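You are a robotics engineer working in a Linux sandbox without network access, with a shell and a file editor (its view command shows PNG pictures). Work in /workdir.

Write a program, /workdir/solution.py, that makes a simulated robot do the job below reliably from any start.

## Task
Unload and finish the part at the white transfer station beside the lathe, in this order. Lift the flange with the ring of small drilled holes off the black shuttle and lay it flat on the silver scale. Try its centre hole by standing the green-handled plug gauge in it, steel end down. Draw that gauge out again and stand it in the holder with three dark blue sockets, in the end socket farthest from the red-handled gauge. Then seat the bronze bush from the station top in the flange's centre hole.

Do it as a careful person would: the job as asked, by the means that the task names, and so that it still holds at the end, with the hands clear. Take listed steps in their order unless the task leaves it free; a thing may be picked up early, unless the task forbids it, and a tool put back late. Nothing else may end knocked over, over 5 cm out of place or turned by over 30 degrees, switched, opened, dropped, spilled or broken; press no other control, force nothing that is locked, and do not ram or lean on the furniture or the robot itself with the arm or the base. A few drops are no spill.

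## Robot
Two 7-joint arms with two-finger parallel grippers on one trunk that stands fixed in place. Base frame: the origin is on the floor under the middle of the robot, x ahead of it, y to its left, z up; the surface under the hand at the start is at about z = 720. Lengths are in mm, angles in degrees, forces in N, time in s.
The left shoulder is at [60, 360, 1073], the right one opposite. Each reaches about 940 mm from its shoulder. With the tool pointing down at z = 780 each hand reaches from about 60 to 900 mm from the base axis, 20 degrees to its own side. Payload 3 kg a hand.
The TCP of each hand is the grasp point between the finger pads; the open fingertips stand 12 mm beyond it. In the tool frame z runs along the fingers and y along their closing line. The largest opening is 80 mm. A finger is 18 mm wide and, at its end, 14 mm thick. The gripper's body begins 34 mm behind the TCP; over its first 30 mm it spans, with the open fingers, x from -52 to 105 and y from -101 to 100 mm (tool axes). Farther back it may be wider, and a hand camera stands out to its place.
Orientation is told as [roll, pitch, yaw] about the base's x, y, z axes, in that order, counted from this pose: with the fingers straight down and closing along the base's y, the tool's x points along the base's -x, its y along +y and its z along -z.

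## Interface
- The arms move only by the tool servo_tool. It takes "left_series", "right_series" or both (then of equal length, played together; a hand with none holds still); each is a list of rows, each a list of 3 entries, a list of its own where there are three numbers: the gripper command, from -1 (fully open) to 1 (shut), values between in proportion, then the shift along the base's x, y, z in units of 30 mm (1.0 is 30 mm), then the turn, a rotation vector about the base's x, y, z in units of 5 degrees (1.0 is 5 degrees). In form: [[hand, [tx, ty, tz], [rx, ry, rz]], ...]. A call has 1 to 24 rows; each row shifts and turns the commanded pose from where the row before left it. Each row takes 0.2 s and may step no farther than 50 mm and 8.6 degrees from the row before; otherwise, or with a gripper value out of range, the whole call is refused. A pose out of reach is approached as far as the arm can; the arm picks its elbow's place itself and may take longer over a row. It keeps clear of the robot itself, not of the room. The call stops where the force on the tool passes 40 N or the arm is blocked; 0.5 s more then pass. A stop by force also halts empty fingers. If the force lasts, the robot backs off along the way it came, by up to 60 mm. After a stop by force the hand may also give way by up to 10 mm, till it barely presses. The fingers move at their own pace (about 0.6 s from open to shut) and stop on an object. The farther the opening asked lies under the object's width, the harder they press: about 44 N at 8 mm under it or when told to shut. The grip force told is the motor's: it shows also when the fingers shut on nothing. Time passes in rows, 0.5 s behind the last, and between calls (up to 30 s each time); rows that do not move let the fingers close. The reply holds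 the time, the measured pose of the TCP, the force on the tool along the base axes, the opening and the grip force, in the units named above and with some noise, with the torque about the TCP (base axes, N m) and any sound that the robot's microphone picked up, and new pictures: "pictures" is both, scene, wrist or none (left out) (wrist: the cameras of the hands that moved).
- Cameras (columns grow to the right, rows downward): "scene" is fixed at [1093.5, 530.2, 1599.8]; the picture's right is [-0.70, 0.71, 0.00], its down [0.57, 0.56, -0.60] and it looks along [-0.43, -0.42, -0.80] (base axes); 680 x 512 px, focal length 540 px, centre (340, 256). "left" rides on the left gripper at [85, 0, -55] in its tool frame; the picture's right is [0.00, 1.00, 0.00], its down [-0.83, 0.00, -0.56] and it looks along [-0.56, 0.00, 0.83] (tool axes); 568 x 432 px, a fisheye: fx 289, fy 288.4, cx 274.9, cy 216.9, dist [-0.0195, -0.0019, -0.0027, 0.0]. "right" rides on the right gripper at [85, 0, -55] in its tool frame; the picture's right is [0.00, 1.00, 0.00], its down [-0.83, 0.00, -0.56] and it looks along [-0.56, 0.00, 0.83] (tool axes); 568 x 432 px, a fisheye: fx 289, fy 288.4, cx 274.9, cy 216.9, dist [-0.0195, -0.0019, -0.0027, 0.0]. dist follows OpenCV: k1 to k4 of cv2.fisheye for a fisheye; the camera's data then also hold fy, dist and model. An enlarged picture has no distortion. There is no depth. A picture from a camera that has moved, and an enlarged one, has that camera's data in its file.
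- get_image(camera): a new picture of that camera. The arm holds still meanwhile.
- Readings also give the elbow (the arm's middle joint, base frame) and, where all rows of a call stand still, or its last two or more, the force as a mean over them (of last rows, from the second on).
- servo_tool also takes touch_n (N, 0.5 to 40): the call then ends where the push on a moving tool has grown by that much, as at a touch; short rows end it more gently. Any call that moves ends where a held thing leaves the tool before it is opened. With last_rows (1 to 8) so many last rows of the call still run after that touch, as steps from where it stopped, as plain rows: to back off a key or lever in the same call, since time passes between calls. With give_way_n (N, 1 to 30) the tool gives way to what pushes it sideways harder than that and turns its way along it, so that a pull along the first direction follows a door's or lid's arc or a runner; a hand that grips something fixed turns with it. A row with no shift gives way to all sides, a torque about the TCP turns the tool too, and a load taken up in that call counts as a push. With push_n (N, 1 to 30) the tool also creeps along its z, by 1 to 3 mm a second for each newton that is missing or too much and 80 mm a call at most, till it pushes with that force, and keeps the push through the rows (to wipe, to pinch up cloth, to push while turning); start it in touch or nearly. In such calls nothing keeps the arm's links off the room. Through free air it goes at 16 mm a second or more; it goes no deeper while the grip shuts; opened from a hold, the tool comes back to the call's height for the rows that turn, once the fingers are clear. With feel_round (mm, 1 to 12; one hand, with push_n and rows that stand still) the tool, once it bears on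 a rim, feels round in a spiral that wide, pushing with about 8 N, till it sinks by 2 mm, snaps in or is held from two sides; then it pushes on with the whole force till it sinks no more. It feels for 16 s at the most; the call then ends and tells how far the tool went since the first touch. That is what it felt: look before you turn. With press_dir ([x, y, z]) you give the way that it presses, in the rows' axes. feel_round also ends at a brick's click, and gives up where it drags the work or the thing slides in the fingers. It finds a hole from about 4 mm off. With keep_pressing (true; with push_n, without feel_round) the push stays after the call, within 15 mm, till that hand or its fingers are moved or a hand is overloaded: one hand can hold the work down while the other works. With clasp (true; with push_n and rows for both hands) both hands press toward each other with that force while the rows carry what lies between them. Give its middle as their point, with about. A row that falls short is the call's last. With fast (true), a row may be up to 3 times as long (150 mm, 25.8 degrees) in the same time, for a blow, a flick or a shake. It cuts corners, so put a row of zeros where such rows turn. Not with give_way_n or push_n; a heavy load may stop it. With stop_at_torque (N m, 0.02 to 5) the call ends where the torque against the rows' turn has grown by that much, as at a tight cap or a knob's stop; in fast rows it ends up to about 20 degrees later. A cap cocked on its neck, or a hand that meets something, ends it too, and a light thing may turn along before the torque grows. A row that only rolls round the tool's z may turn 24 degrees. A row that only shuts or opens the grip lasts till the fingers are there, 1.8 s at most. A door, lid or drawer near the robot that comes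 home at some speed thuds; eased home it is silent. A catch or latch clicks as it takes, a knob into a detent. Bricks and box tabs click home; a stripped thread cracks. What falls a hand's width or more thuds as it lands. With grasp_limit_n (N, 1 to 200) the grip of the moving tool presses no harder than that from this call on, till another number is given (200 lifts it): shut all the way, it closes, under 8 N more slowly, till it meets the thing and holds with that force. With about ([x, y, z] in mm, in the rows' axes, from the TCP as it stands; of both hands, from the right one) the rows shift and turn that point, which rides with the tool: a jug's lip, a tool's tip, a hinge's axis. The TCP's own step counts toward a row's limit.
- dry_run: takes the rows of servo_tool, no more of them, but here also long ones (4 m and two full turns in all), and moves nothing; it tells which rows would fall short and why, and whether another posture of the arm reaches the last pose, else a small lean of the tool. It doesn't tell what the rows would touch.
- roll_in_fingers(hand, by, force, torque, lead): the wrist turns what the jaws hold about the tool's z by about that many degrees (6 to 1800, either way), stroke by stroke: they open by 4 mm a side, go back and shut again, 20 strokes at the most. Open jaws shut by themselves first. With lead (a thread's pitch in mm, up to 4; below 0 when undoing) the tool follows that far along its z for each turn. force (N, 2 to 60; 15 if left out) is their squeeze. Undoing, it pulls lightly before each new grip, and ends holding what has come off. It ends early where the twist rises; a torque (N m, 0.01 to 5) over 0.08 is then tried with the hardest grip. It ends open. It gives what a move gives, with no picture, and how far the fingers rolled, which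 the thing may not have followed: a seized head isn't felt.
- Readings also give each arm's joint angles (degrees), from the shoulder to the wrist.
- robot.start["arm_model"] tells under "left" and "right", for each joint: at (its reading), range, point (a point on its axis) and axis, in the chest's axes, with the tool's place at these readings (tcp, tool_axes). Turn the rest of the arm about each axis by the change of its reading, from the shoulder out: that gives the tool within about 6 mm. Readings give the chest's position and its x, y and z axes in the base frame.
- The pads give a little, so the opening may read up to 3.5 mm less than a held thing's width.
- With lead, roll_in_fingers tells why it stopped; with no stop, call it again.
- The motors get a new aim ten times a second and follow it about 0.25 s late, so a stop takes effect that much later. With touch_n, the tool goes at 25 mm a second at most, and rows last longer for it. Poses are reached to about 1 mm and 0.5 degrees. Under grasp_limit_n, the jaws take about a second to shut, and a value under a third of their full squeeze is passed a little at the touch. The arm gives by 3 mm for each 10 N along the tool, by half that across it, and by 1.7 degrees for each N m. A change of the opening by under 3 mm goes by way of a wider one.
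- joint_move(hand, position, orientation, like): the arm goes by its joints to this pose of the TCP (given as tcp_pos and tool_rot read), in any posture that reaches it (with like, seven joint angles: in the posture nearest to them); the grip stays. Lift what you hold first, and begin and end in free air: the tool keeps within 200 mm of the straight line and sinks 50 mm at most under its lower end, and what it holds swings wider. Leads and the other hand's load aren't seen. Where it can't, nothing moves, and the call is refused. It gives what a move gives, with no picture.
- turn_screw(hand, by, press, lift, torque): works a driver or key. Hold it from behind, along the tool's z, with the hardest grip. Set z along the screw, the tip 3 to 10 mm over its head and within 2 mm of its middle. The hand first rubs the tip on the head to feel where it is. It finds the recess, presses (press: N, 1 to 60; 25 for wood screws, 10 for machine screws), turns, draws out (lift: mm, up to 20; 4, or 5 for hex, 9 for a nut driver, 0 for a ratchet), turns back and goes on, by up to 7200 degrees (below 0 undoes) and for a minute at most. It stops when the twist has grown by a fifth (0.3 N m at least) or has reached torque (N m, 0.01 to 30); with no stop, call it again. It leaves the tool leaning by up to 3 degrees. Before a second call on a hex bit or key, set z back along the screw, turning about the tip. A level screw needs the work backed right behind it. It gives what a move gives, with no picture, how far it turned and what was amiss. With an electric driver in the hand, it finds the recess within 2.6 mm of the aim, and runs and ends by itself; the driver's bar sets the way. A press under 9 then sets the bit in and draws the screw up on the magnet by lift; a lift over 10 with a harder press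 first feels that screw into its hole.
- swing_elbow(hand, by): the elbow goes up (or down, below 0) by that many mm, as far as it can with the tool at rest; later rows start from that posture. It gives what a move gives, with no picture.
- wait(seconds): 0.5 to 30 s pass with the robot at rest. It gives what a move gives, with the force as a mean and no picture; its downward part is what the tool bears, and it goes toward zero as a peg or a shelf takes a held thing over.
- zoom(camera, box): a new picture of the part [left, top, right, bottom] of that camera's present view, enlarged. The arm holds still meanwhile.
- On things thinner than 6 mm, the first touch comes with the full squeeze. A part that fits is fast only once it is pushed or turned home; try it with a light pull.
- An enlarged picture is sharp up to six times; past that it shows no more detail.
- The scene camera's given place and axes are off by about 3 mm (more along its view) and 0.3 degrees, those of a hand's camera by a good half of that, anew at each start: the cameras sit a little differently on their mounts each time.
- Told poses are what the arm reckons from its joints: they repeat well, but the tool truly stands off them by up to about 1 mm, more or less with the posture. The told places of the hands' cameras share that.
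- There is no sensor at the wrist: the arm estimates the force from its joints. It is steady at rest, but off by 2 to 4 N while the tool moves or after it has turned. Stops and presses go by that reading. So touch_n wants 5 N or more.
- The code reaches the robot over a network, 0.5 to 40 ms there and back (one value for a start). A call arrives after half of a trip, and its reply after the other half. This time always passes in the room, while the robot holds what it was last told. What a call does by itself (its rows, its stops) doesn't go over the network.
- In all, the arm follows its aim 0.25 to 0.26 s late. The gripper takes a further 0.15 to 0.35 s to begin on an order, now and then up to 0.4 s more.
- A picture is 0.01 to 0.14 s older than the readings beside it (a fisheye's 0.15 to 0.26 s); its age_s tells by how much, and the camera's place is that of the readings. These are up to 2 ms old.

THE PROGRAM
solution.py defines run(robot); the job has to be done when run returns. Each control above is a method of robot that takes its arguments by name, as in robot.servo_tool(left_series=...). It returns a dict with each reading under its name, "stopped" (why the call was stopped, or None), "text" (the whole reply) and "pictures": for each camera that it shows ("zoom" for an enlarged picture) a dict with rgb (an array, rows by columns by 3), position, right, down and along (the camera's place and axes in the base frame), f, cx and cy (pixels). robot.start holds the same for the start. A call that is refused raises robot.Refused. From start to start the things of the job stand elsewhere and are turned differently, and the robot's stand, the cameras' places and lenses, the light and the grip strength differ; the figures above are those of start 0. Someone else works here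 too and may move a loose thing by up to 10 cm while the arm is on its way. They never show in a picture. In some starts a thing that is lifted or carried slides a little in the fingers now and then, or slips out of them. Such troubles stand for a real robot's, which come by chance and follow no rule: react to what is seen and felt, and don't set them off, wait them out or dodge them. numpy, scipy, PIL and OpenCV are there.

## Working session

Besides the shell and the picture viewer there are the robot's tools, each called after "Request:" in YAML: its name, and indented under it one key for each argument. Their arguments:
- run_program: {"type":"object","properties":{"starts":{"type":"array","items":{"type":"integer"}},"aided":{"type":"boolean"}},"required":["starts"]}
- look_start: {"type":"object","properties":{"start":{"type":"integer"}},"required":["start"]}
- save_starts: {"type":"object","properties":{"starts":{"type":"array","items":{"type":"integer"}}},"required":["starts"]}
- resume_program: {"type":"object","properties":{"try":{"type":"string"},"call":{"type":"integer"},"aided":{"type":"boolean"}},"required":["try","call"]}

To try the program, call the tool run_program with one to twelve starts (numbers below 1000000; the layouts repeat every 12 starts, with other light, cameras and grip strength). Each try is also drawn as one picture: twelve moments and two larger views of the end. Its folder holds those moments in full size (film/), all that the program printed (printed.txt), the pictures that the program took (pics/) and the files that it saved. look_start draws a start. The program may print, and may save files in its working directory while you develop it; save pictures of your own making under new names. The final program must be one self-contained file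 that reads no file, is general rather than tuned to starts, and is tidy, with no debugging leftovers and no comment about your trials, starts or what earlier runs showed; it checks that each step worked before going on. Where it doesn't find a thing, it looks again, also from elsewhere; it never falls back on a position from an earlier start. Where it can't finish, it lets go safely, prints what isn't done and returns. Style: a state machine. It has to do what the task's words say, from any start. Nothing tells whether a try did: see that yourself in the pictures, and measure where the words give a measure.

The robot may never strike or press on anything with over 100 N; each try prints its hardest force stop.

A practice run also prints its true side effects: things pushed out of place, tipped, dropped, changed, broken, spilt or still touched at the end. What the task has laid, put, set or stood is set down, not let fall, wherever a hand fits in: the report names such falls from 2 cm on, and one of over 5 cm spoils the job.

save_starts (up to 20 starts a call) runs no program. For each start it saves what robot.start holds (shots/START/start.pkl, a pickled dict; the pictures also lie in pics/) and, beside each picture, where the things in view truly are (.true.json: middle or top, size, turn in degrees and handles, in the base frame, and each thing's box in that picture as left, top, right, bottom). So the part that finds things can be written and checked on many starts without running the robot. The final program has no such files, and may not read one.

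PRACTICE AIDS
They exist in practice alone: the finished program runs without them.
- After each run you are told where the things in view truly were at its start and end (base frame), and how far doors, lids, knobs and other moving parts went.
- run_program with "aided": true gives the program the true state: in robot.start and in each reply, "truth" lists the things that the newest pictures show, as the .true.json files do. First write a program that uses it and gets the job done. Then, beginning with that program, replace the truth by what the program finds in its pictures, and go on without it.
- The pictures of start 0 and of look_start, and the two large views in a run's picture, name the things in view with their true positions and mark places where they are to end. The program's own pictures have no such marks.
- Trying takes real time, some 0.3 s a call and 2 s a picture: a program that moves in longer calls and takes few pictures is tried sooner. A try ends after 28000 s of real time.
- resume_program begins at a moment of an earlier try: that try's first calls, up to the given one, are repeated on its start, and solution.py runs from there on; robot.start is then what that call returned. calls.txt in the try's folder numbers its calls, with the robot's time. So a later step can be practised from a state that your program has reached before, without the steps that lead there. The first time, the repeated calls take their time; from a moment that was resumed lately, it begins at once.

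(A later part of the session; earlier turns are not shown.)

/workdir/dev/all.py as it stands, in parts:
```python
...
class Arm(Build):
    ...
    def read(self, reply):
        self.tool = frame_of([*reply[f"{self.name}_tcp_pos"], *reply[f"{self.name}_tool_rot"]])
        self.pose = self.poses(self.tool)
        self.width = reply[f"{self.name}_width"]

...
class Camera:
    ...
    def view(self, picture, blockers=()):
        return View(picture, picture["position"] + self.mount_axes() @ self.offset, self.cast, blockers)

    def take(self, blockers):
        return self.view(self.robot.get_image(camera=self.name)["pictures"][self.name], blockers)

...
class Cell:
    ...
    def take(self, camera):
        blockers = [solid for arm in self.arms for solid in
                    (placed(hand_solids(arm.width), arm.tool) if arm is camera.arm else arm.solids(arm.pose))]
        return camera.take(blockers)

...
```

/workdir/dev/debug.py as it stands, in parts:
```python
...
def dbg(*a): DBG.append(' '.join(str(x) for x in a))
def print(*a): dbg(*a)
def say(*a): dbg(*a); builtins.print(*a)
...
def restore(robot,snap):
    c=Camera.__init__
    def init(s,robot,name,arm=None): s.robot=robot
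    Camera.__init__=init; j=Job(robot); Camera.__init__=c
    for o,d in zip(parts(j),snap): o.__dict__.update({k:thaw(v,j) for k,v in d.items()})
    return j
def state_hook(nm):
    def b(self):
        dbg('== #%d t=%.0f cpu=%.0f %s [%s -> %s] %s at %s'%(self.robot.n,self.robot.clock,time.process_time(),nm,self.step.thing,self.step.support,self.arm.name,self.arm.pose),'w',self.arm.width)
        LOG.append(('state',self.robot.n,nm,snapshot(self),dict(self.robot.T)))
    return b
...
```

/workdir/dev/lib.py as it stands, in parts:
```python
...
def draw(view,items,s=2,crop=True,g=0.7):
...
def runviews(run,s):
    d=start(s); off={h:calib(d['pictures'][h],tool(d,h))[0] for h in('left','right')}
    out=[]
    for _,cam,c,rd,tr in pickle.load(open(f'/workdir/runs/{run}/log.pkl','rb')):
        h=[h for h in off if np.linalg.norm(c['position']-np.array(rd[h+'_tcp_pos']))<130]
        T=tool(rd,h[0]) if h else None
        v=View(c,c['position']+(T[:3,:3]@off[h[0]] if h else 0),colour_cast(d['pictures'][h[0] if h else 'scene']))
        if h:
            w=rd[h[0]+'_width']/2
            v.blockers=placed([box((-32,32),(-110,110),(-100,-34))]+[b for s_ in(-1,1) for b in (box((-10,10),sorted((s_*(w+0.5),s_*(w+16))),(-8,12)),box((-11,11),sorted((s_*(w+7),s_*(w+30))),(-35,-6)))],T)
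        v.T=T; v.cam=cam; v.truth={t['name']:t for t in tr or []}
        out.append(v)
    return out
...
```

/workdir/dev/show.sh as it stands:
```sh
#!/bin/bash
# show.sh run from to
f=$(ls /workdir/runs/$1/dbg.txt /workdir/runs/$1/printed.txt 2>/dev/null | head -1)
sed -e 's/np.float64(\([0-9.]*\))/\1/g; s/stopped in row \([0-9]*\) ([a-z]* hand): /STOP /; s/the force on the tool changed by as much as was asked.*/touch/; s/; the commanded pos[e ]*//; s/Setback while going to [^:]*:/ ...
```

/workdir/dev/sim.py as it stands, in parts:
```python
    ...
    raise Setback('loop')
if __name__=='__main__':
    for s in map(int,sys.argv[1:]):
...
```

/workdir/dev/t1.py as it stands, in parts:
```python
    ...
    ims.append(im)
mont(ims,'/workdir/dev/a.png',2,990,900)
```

```bash
cd /workdir/dev; W=150 bash show.sh 015_start2 85 203 | grep -v "^ way\|locate\|approach" | cut -c1-150; echo; W=170 bash show.sh 015_start5 55 72
```

```text
== #87 t=148 cpu=21 lift [G -> flange] right at [381.9 72.1 811.6 -0.2 19.8 -3.1] w 17.6
 hold #91 [0.3 -0.1 91.4 0. 19.7 0. ] G [380.7 72.3 827.2] tilt 0.2 err [0.7 0.3 0.2] tt 0 [0.88, 0.95]
== #91 t=153 cpu=22 carry [G -> flange] right at [381.1 72.3 861.1 -0.2 19.8 -3.1] w 17.6
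 hold #96 [0.5 -0.1 91.4 0. 19.7 0. ] G [673. -113.8 839.3] tilt 0.1 err [0. 0.2 0.3] tt 0 [0.87, 0.87]
== #97 t=164 cpu=24 align [G -> flange] right at [797.5 -193.1 877.9 -0.1 19.4 -70.4] w 17.6
 hold #100 [0.3 -0.2 91.4 0. 19.7 0. ] G [797.5 -192.8 844.1] tilt 0.3 err [0.5 -0.8 0.1] tt 0 [0.89, 0.9]
 inspect #100 flange [798. -192. 754.] tilt 0.0 err [0. 0. 0.] tt 0 [0.77, 0.73]
 hold #106 [0.2 -0.1 91.4 0. 19.7 0. ] G [798.3 -191.9 827.8] tilt 0.4 err [0.3 0.1 -0.2] tt 0 [0.88, 0.89]
 inspect #106 flange [797.4 -191.5 754. ] tilt 0.0 err [-0.6 0.5 0. ] tt 0 [0.73, 0.67]
== #107 t=173 cpu=27 enter [G -> flange] right at [797.7 -191.7 862. 0.2 20. -70.3] w 17.6
 TRUTH moved drilled flange [798.0, -192.0, 754.0] -> [794.0, -192.0, 754.0] tilt 0
== #111 t=182 cpu=27 lower [G -> flange] right at [793.8 -192.5 851.9 0.2 19.7 -70.3] w 17.6
 #112 right touch_n=10.0 [794.4 -192.8 829.6 0.2 19.8 -70.3] F [0.4 -0.1 2.9] w 17.3 STOP touch
== #112 t=185 cpu=27 release [G -> flange] right at [794.4 -192.8 829.6 0.2 19.8 -70.3] w 17.3
== #114 t=189 cpu=27 verify [G -> flange] right at [794. -192.2 874.6 0.2 19.8 -70.3] w 50.4
 inspect #117 G [793.8 -192.1 795.5] tilt 0.0 err [-0.2 -0.1 0.5] tt 0 [0.93]
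 inspect #117 flange [794. -192. 754.] tilt 0.0 err [-0. -0. 0.] tt 0 [0.78, 0.86]
Done: stand the G in the flange's centre hole.
 inspect #120 G [794.2 -192. 795.5] tilt 0.0 err [0.2 0. 0.5] tt 0 [0.9]
== #120 t=194 cpu=29 grip [G -> holder] right at [793.2 -191.8 874.5 -0.2 19.7 -72.2] w 50.4
 #123 right touch_n=10.0 [793.9 -191.9 830.5 -0.2 19.7 -72.2] F [-0.8 -1.5 0.3] w 50.4 
== #127 t=204 cpu=29 lift [G -> holder] right at [793.9 -191.6 829.3 0.2 20.2 -72.4] w 17.3
 hold #131 [-1.4 -0.2 92. 0. 20. 0. ] G [794.8 -192.8 843.8] tilt 0.3 err [0.8 -0.8 -1.2] tt 0 [0.81, 0.84]
== #131 t=208 cpu=30 carry [G -> holder] right at [794.1 -191.6 878.3 0.2 20.2 -72.4] w 17.3
 hold #136 [-1.3 -0. 92. 0. 20. -0. ] G [500.2 -78.6 884. ] tilt 0.2 err [1.2 -0.6 -1. ] tt 0 [0.84, 0.85]
== #137 t=219 cpu=31 align [G -> holder] right at [359. -24.2 868.5 -0. 20. 19.1] w 17.3
 hold #140 [-1.4 -0.1 92. 0. 20. -0. ] G [360.4 -23.6 834. ] tilt 0.0 err [0.4 0.4 -1. ] tt 0 [0.84, 0.88]
 inspect #141 holder [359.9 -82.7 736.5] tilt 0.0 err [-0.1 0.3 0.5] tt 0 [0.88]
 hold #146 [-1. -0.3 92. 0. 20. -0. ] G [359.9 -24.8 815.9] tilt 0.0 err [-0.1 0.2 -1.1] tt 0 [0.83, 0.86]
 inspect #147 holder [360. -82.4 736.5] tilt 0.0 err [-0. 0.6 0.5] tt 0 [0.86]
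== #149 t=226 cpu=33 lower [G -> holder] right at [359.4 -24.8 851.1 0. 20. 19.6] w 17.3
 #150 right touch_n=10.0 [359.1 -24.3 819.2 0. 20. 19.6] F [-0.8 0. -0.1] w 17.3 STOP touch
== #150 t=230 cpu=33 release [G -> holder] right at [359.1 -24.3 819.2 0. 20. 19.6] w 17.3
== #152 t=234 cpu=33 verify [G -> holder] right at [359.3 -25.5 864.4 0. 20. 19.6] w 50.4
 inspect #155 G [360.3 -23.8 785.5] tilt 0.0 err [0.3 0.2 0.5] tt 0 [0.98]
 inspect #156 holder [360.1 -82.6 736.5] tilt 0.0 err [0.1 0.4 0.5] tt 0 [0.83]
Done: stand the G in the holder.
 inspect #161 bush [435.3 -110. 734. ] tilt 0.0 err [0.3 -0. 0. ] tt 0 [1.0]
== #161 t=247 cpu=36 grip [bush -> flange] right at [434.9 -110.1 796.4 0. 35.2 30.7] w 56.2
 #164 right touch_n=10.0 [435.8 -110.4 751.7 0. 35.2 30.7] F [-0.6 -0.6 0.7] w 56.2 
== #168 t=256 cpu=36 lift [bush -> flange] right at [434.9 -110.4 750.6 0.1 34.7 30.5] w 35.3
 hold #172 [-0.8 -0. 31. -0. 35. -0. ] bush [435.5 -110.2 783.3] tilt 0.2 err [0.5 0.8 -0.7] tt 0 [0.96, 0.94]
== #172 t=260 cpu=37 carry [bush -> flange] right at [434.8 -110.7 800.3 0.1 34.8 30.5] w 35.3
 hold #178 [-0.3 -0.3 31. -0. 35. 0. ] bush [704.5 -77.9 822.7] tilt 5.4 err [0.5 0.1 -0.3] tt 5 [0.98, 0.97]
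== #179 t=272 cpu=38 align [bush -> flange] right at [793.5 -192.4 819.4 0. 34.8 -80.5] w 35.3
 hold #182 [0.1 0.1 31. -0. 35. 0. ] bush [793.4 -192.4 802.4] tilt 0.3 err [0.4 -0.4 -0.6] tt 0 [0.95, 0.93]
 inspect #182 flange [793.9 -191.6 754. ] tilt 0.0 err [-0.1 0.4 0. ] tt 0 [0.75, 0.75]
 hold #186 [-0.1 0.3 31. -0. 35. 0. ] bush [794.1 -191.9 783.8] tilt 0.3 err [0.1 0.1 -0.2] tt 0 [0.95, 0.92]
 inspect #186 flange [793.7 -191.5 754. ] tilt 0.0 err [-0.3 0.5 0. ] tt 0 [0.7, 0.7]
== #187 t=278 cpu=39 enter [bush -> flange] right at [794.3 -191.7 800.9 0.1 34.7 -80.4] w 35.3
 TRUTH moved drilled flange [794.0, -192.0, 754.0] -> [791.0, -192.0, 754.0] tilt 0
== #189 t=285 cpu=39 lower [bush -> flange] right at [790.6 -191.7 791.2 0.3 34.7 -80.5] w 35.3
 #190 right touch_n=10.0 [790.4 -191.7 779.1 0.2 34.8 -80.5] F [0.5 0.1 1.2] w 35.3 STOP touch
== #190 t=287 cpu=39 release [bush -> flange] right at [790.4 -191.7 779.1 0.2 34.8 -80.5] w 35.3
== #191 t=289 cpu=39 press_home [bush -> flange] right at [790.4 -191.7 779.2 0.2 34.8 -80.5] w 56.2
 #195 right touch_n=14 [791.8 -198.5 782.1 0.1 34.8 -80.5] F [1.9 -2.1 1.2] w 11.9 STOP touch
== #197 t=300 cpu=39 verify [bush -> flange] right at [791.6 -198.4 816.6 0.2 34.8 -80.5] w 79.9
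 inspect #200 bush [790.6 -192. 753. ] tilt 0.0 err [-0.4 -0. 0. ] tt 0 [1.0]
 inspect #200 flange [790.5 -191.5 754. ] tilt 0.0 err [-0.5 0.5 0. ] tt 0 [0.75, 0.87]
Done: seat the bush in the flange.
== #200 t=302 cpu=40 finish [bush -> flange] right at [791.6 -198.4 816.6 0.2 34.8 -80.5] w 79.9
The job is done.

== #56 t=104 cpu=18 locate [G -> flange] right at [582.8 -479.3 899.8 -0.7 28.1 -32.8] w 50.3
 review #57: G [644.3 -469. 733.4] tilt 91.4 err [4.3 1. 0.4] tt 95 g1.9
 way cost inf of 0 (0.0s)
SETBACK no hand can take the G there.
== #57 t=104 cpu=20 recover [G -> flange] right at [582.8 -479.3 899.8 -0.7 28.1 -32.8] w 50.3
== #59 t=108 cpu=20 locate [G -> flange] right at [582.8 -479.3 899.8 -0.7 28.1 -32.8] w 50.3
 review #60: flange [793.3 -542.6 754. ] tilt 0.0 err [2.3 2.4 0. ] tt 0 g1.8
 review #60: G [644.5 -469.9 733.6] tilt 91.0 err [4.5 0.1 0.6] tt 95 g1.9
 way cost inf of 0 (0.0s)
SETBACK no hand can take the G there.
== #60 t=108 cpu=21 recover [G -> flange] right at [582.8 -479.3 899.8 -0.7 28.1 -32.8] w 50.3
== #62 t=111 cpu=21 locate [G -> flange] right at [582.8 -479.3 899.8 -0.7 28.1 -32.8] w 50.3
 review #63: flange [793.3 -542.6 754. ] tilt 0.0 err [2.3 2.4 0. ] tt 0 g1.8
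 review #63: G [645. -469.7 734.3] tilt 89.5 err [5. 0.3 1.3] tt 95 g1.9
 way cost inf of 0 (0.0s)
SETBACK no hand can take the G there.
== #63 t=111 cpu=21 recover [G -> flange] right at [582.8 -479.3 899.8 -0.7 28.1 -32.8] w 50.3
== #65 t=114 cpu=21 locate [G -> flange] right at [582.8 -479.3 899.8 -0.7 28.1 -32.8] w 50.3
 review #66: flange [793.3 -542.6 754. ] tilt 0.0 err [2.3 2.4 0. ] tt 0 g1.8
 review #66: G [644.5 -469.2 733.7] tilt 90.9 err [4.5 0.8 0.7] tt 95 g1.9
 way cost inf of 0 (0.0s)
SETBACK no hand can take the G there.
== #66 t=114 cpu=23 recover [G -> flange] right at [582.8 -479.3 899.8 -0.7 28.1 -32.8] w 50.3
== #68 t=118 cpu=23 locate [G -> flange] right at [582.8 -479.3 899.8 -0.7 28.1 -32.8] w 50.3
 review #69: flange [793.3 -542.6 754. ] tilt 0.0 err [2.3 2.4 0. ] tt 0 g1.8
 review #69: G [644.4 -469.3 733.5] tilt 91.2 err [4.4 0.7 0.5] tt 95 g1.9
 way cost inf of 0 (0.0s)
SETBACK no hand can take the G there.
== #69 t=118 cpu=23 recover [G -> flange] right at [582.8 -479.3 899.8 -0.7 28.1 -32.8] w 50.3
== #71 t=120 cpu=23 locate [G -> flange] right at [582.8 -479.3 899.8 -0.7 28.1 -32.8] w 50.3
 review #72: flange [793.3 -542.6 754. ] tilt 0.0 err [2.3 2.4 0. ] tt 0 g1.8
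 review #72: G [644.2 -469.2 733.3] tilt 91.8 err [4.2 0.8 0.3] tt 95 g1.9
 way cost inf of 0 (0.0s)
SETBACK no hand can take the G there.
== #72 t=120 cpu=24 recover [G -> flange] right at [582.8 -479.3 899.8 -0.7 28.1 -32.8] w 50.3
```

```bash
cd /workdir/dev; W=165 bash show.sh 015_start11 150 460 | grep -v "^==\|review.*flange\|inspect.*flange\|touch_n" | tail -n +12 | head -75; ls ../runs/015_start5/pics | grep png | tail -22 | tr '\n' ' '
```

```text
 way right hold [0. 31. 48.] pick [437, -167, 801, 0, 48, -80] put [549, -11, 751, 0, 48, 0] None 0 cost 16 of 1 (1.4s)
 #185 right [436.9 -166.9 872.7 0.1 48.1 -79.9] F [1.1 0.3 -0.4] w 0.0 STOP the held thing left the toolis now the measured one 
SETBACK the bush is not in the fingers.
 review #188: bush [438.3 -169.5 734. ] tilt 0.0 err [1.3 -3.5 0. ] tt 0 g2.8
 way right hold [0. 31. 48.] pick [438, -169, 751, 0, 48, -90] put [549, -11, 751, 0, 48, 0] None 0 cost 53 of 3 (1.5s)
 inspect #191 bush [437.7 -166.9 734. ] tilt 0.0 err [0.7 -0.9 0. ] tt 0 [1.0]
 hold #201 [-0.6 -0.1 31. 0. 48. -0. ] bush [438.1 -167.5 783.2] tilt 0.2 err [0.1 -1.5 0.2] tt 0 [0.96, 0.96]
 way right hold [-0.1 31. 48. ] pick [438, -167, 801, 0, 48, -90] put [548, -11, 751, 0, 48, 0] None 0 cost 17 of 1 (2.1s)
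 hold #206 [-0. 0.3 31. 0. 48. 0. ] bush [468.2 -123.9 963.3] tilt 0.1 err [0.2 -0.9 0.3] tt 0 [0.99, 0.99]
 way right hold [0.3 31. 48. ] pick [469, -123, 981, 0, 48, -65] put [549, -11, 751, 0, 48, 0] None 0 cost 16 of 1 (2.1s)
 hold #211 [0.4 -0. 31. 0. 48. 0. ] bush [547.6 -10.5 783.1] tilt 0.3 err [0.6 0.5 0.1] tt 0 [0.97, 0.97]
 #212 right [548.9 -11.3 763.2 0.3 47.8 0.1] F [-1.7 -5.2 -0.1] w 0.0 STOP the held thing left the toolis now the measured one 
SETBACK the bush is not in the fingers.
 review #215: bush [472.3 -19.9 734.6] tilt 178.7 err [2.3 1.1 0.6] tt 180 g2.6
 way right hold [0. 6. -43.7] pick [473, -20, 743, 0, 45, 49] put [573, -11, 745, 0, -23, 180] None 0 cost 211 of 8 (2.9s)
 way right hold [0. 6. -46.9] pick [469, -21, 743, 0, 45, 50] put [573, -13, 745, 0, -20, 200] None 0 cost 207 of 7 (3.6s)
 inspect #221 bush [469.5 -20.5 735. ] tilt 178.9 err [-0.5 0.5 1. ] tt 180 [0.97]
 hold #231 [0.2 -0.5 6. 180. -46.9 180. ] bush [469.1 -19.9 783.9] tilt 178.1 err [0.1 1.1 0.9] tt 180 [0.99, 0.99]
 way right hold [-0.5 6. -46.9] pick [469, -21, 793, 0, 45, 51] put [573, -11, 745, 0, -20, 190] None 0 cost 179 of 1 (1.3s)
 hold #236 [0.1 -0.3 6. 180. -46.9 180. ] bush [469.1 -20.2 796.5] tilt 178.1 err [0.1 0.8 1.5] tt 180 [0.99, 0.93]
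 way right hold [-0.3 6. -46.9] pick [469, -21, 805, 0, 45, 51] put [573, -12, 745, 0, -20, 190] None 0 cost 179 of 1 (2.3s)
 #237 right [571.4 -11.3 904.7 0.6 39.7 63.1] F [0.1 -0.1 0.6] w 0.0 STOP the held thing left the toolis now the measured one ['heard: thud']
SETBACK the bush is not in the fingers.
 review #240: bush [764.1 2.1 736.4] tilt 63.3 err [1.1 -5.9 -0.6] tt 83 g2.5
 way left hold [0. 26. -78.3] pick [772, -5, 742, 0, -15, -59] put [622, 11, 738, 0, 7, 60] None 0 cost 183 of 1 (2.1s)
 review #245: bush [379.8 -97.9 761.6] tilt 84.9 err [-383.2 -105.9 24.6] tt 83 g1.6
 way cost inf of 0 (0.0s)
SETBACK no hand can take the bush there.
 review #248: bush [767.8 8.2 741.3] tilt 105.6 err [4.8 0.2 4.3] tt 83 g2.5
 way left hold [0. 26. 74.4] pick [758, 14, 738, 0, 0, -36] put [584, -20, 738, 0, 21, 20] None 0 cost 169 of 6 (1.9s)
 review #250: bush [780.1 -2.4 724.7] tilt 122.4 err [17.1 -10.4 -12.3] tt 83 g0.6
 inspect #251 bush [781. -3.9 723.9] tilt 123.8 err [18. -11.9 -13.1] tt 83 [0.46, 0.46, 0.45, 0.5, 0.5, 0.5]
SETBACK the bush or something near it is not where it was seen.
 way cost inf of 0 (0.0s)
SETBACK no hand can take the bush there.
 review #261: bush [763. 9.5 736.2] tilt 78.4 err [-0. 1.5 -0.8] tt 83 g1.1
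 way left hold [0. 26. -86.6] pick [770, 0, 739, 0, -15, -58] put [631, 2, 738, 0, -8, 30] None 0 cost 178 of 1 (2.2s)
 review #266: bush [376. -101.6 757.7] tilt 85.1 err [-387. -109.6 20.7] tt 83 g1.6
 way cost inf of 0 (0.0s)
SETBACK no hand can take the bush there.
 review #269: bush [767.8 8.1 741.3] tilt 105.5 err [4.8 0.1 4.3] tt 83 g2.5
 way left hold [0. 26. 74.5] pick [758, 14, 738, 0, 0, -35] put [584, -20, 738, 0, 20, 20] None 0 cost 169 of 6 (1.8s)
 review #271: bush [762.1 6.2 742.8] tilt 112.5 err [-0.9 -1.8 5.8] tt 83 g1.1
 way left hold [0. 26. 82.5] pick [756, 15, 738, 0, -15, -62] put [617, 13, 738, 0, 13, -110] None 0 cost 173 of 3 (1.5s)
 review #273: bush [761.2 11.4 740.9] tilt 106.5 err [-1.8 3.4 3.9] tt 83 g0.5
 inspect #274 bush [761.9 12.1 740.8] tilt 105.5 err [-1.1 4.1 3.8] tt 83 [0.54, 0.52, 0.53, 0.53, 0.14, 0.48]
 hold #285 [1.5 -0.1 25.3 32.9 86.6 33.1] bush [760.5 11.1 788.1] tilt 102.3 err [-2.5 3.1 2.1] tt 83 [0.38, 0.59, 0.53]
 way left hold [-0.1 25.3 86.6] pick [753, 20, 788, 0, -15, -49] put [592, 8, 739, 0, 2, -48] None 0 cost 138 of 1 (2.2s)
 hold #291 [1.2 -0.5 25.3 32.9 86.6 33.1] bush [740.2 10.4 787.8] tilt 100.2 err [-2.8 3.4 2.8] tt 85 [0.58, 0.57, 0.61]
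 way left hold [-0.5 25.3 86.6] pick [733, 19, 788, 0, -13, -49] put [592, 8, 739, 0, 2, -48] None 0 cost 138 of 1 (2.2s)
 hold #296 [1.1 -0.5 25.3 32.9 86.6 33.1] bush [599.7 -0.7 785.9] tilt 85.0 err [-2.3 2.3 2.9] tt 101 [0.51, 0.52, 0.47]
 review #301: now missing {'bush'}
 review #304: bush [596.8 -9.3 737.2] tilt 87.5 err [1.8 -2.3 0.2] tt 83 g1.1
 way left hold [0. 26. 72.5] pick [606, -2, 738, 0, -15, -154] put [599, -14, 750, 0, 50, 20] None 0 cost 72 of 14 (3.4s)
 review #306: bush [590.8 -8.7 733.8] tilt 87.6 err [-4.2 -1.7 -3.2] tt 83 g0.5
 inspect #307 bush [592.1 -8. 734.2] tilt 87.7 err [-2.9 -1. -2.8] tt 83 [0.72, 0.71, 0.71, 0.75, 0.72, 0.74]
SETBACK the bush or something near it is not where it was seen.
 way left hold [0. 26. -87.7] pick [598, -18, 735, 0, 0, -58] put [633, -2, 738, 0, -3, 20] None 0 cost 157 of 3 (1.5s)
 inspect #312 bush [595.6 -7.9 735.3] tilt 82.9 err [0.6 -0.9 -1.7] tt 83 [0.78, 0.81, 0.86, 0.85, 0.61, 0.65]
 hold #321 [0.6 -0.7 28. 40.8 -88.5 -40.8] bush [594.5 -6.2 786.7] tilt 89.0 err [0.5 0.8 1.7] tt 83 [0.53, 0.72]
 way left hold [-0.7 28. -88.5] pick [603, -17, 787, 0, 0, -54] put [635, -2, 738, 0, -4, 19] None 0 cost 141 of 1 (1.4s)
SETBACK the bush is not in the fingers.
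 review #325: bush [660. -57.7 748. ] tilt 174.7 err [8. 19.3 14. ] tt 180 g2.6
 way right hold [-0. 6. -50.3] pick [659, -58, 756, 0, 45, 101] put [603, -12, 745, 0, -17, 190] None 0 cost 203 of 14 (3.5s)
 review #330: bush [650.9 -76.9 734.7] tilt 179.3 err [-1.1 0.1 0.7] tt 180 g1.0
 way right hold [0. 6. -14.3] pick [651, -77, 743, 0, 15, 30] put [608, -155, 745, 0, -53, 90] None 0 cost 239 of 2 (4.2s)
 inspect #333 bush [651.2 -76.6 735.4] tilt 179.5 err [-0.8 0.4 1.4] tt 180 [0.97]
 hold #341 [-0.5 -0.1 6. -180. -14.3 -180. ] bush [650.6 -77.1 784.7] tilt 179.0 err [-1.4 -0.1 1.7] tt 180 [0.92, 0.89]
 way right hold [-0.1 6. -14.3] pick [651, -77, 793, 0, 15, 31] put [609, -155, 746, 0, -53, 90] None 0 cost 206 of 1 (3.5s)
 hold #346 [-0.9 -0.2 6. -180. -14.3 -180. ] bush [649.9 -77.2 795.2] tilt 179.0 err [-2.1 -0.2 1.2] tt 180 [0.9, 0.81]
 way right hold [-0.2 6. -14.3] pick [651, -77, 804, 0, 15, 31] put [609, -155, 746, 0, -53, 90] None 0 cost 206 of 1 (2.2s)
 #347 right [625.1 -125.5 944.1 -0.2 -26.4 67.6] F [-1.3 1.8 2.2] w 0.0 ['heard: thud']
 #348 right [625.1 -126.5 943.7 -0.3 -26.6 67.8] F [0.6 0.8 2.2] w 0.0 STOP the held thing left the toolis now the measured one 
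SETBACK the bush is not in the fingers.
 review #351: bush [655.8 -66.7 734. ] tilt 0.0 err [1.8 0.3 0. ] tt 180 g2.6
035_scene.png 036_right.png 049_right.png 053_right.png 056_right.png 057_zoom.png 066_right.png 068_zoom.png 073_scene.png 076_scene.png 079_scene.png 082_scene.png 085_scene.png 088_scene.png 091_scene.png 094_scene.png 097_scene.png 100_scene.png 103_scene.png 106_scene.png 109_scene.png 112_scene.png 
```

```bash
cd /workdir/dev; cat > off.py <<'EOF'
"""offline access to logs: job(run,call) rebuilds the Job at a state; view(run,call)"""
from lib import *
import lib, builtins
exec(open('/workdir/dev/debug.py').read().split('def state_hook')[0].replace('def print(*a): dbg(*a)',''),lib.__dict__)
from lib import *
_c={}
def log(run):
    if run not in _c: _c.clear(); _c[run]=pickle.load(open(f'/workdir/runs/{run}/log.pkl','rb'))
    return _c[run]
class R:
    Refused=KeyError
    def __init__(s,st): s.start=st
def job(run,call):
    st,L=log(run); e=[e for e in L if e[0]=='state' and e[1]>=call][0]
    j=restore(R(st),e[3]); j.T=e[4]; return j
def getview(run,call):
    st,L=log(run); e=[e for e in L if e[0]=='view' and e[1]>=call][0]
    j=restore(R(st),e[4]); j.T=e[5]; p=dict(e[3]); p['rgb']=cv2.imdecode(p['png'],1)
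    cam=j.scene if e[2]=='scene' else j.eyes[j.arms[e[2]=='right']]
    cam.take=lambda b:cam.view(p,b); v=j.take(cam); v.cam=e[2]; v.call=e[1]
    return j,v
def views(run): return [(e[1],e[2][0]+('z' if e[3].get('model')!='fisheye' and (e[2]!='scene' or e[3]['f']>700) else '')) for e in log(run)[1] if e[0]=='view']
def sheet(ims,cols,out='/workdir/dev/a.png',w=520):
    h=int(w*0.76); S=np.zeros((h*((len(ims)+cols-1)//cols),w*cols,3),np.uint8)
    for k,(t,im) in enumerate(ims):
        s=min(w/im.shape[1],h/im.shape[0]); im=cv2.resize(im,(int(im.shape[1]*s),int(im.shape[0]*s)),interpolation=cv2.INTER_AREA); cv2.putText(im,str(t),(4,14),0,0.5,(0,255,255),1)
        S[k//cols*h:,k%cols*w:][:im.shape[0],:im.shape[1]]=im
    cv2.imwrite(out,S)
if __name__=='__main__':
    ims=[]
    for a in sys.argv[1:]:
        if '_' in a: run=a; continue
        j,v=getview(run,int(a)); ims.append((f'{run} {v.call}',draw(v,[],1,False)))
    if ims: sheet(ims,min(3,len(ims)) if len(ims)!=4 else 2)
    else: print(' '.join('%d%s'%x for x in views(run)))
EOF
python3 off.py 015_start5; python3 off.py 015_start11
```

```text
1sz 2l 3r 7r 9r 11r 19r 22sz 23r 26r 27sz 28r 38r 41r 43r 44rz 51r 53rz 57sz 60sz 63sz 66sz 69sz 72sz 75sz 78sz 81sz 84sz 87sz 90sz 93sz 96sz
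1sz 2l 3r 6l 8l 10l 20sz 22l 24l 26l 37l 40sz 41l 44l 45sz 46l 56l 60r 62r 70r 73sz 74r 77r 78sz 79r 89r 92r 94r 95rz 104r 106rz 109sz 110r 112rz 114r 116rz 118r 120rz 129r 130rz 132r 133rz 140r 142rz 144sz 145r 147rz 149r 151rz 152rz 154r 156rz 157rz 165r 166rz 167rz 170r 173r 174rz 182r 184rz 188sz 190r 191rz 199r 201rz 203sz 204r 206rz 209r 211rz 215sz 218r 220r 221rz 229r 231rz 233sz 234r 236rz 240sz 245l 248sz 250l 251lz 256sz 261r 266l 269sz 271l 273l 274lz 282l 284lz 285lz 287sz 288l 290lz 291lz 293l 295lz 296lz 301l 302sz 304l 306l 307lz 311l 312lz 319l 321lz 325sz 330r 332r 333rz 339r 341rz 343sz 344r 346rz 351sz 353r 356sz 358r 359rz 366r 368rz 370sz 371r 373rz 377r 379rz 384r 385sz 389r 390rz 397r 399rz 401sz 402r 404rz 408sz 410r 412r 413rz 423r 425rz 427sz 428r 430rz 432r 434rz 437r 439rz 454r 455rz 457r
```

```bash
cd /workdir/dev; sed -i "s/e\[3\]\['f'\]>700/e[3]['f']>900/; s/e\[3\].get('model')!='fisheye' and (e\[2\]!='scene' or e\[3\]\['f'\]>900)/'zoom' in [c[2] for c in log(run)[1] if c[0]=='call' and c[1]==e[1]]/" off.py; python3 off.py 015_start11 245 250 251 274 307 312 285 240 015_start5 57
```

```text
(no output)
```

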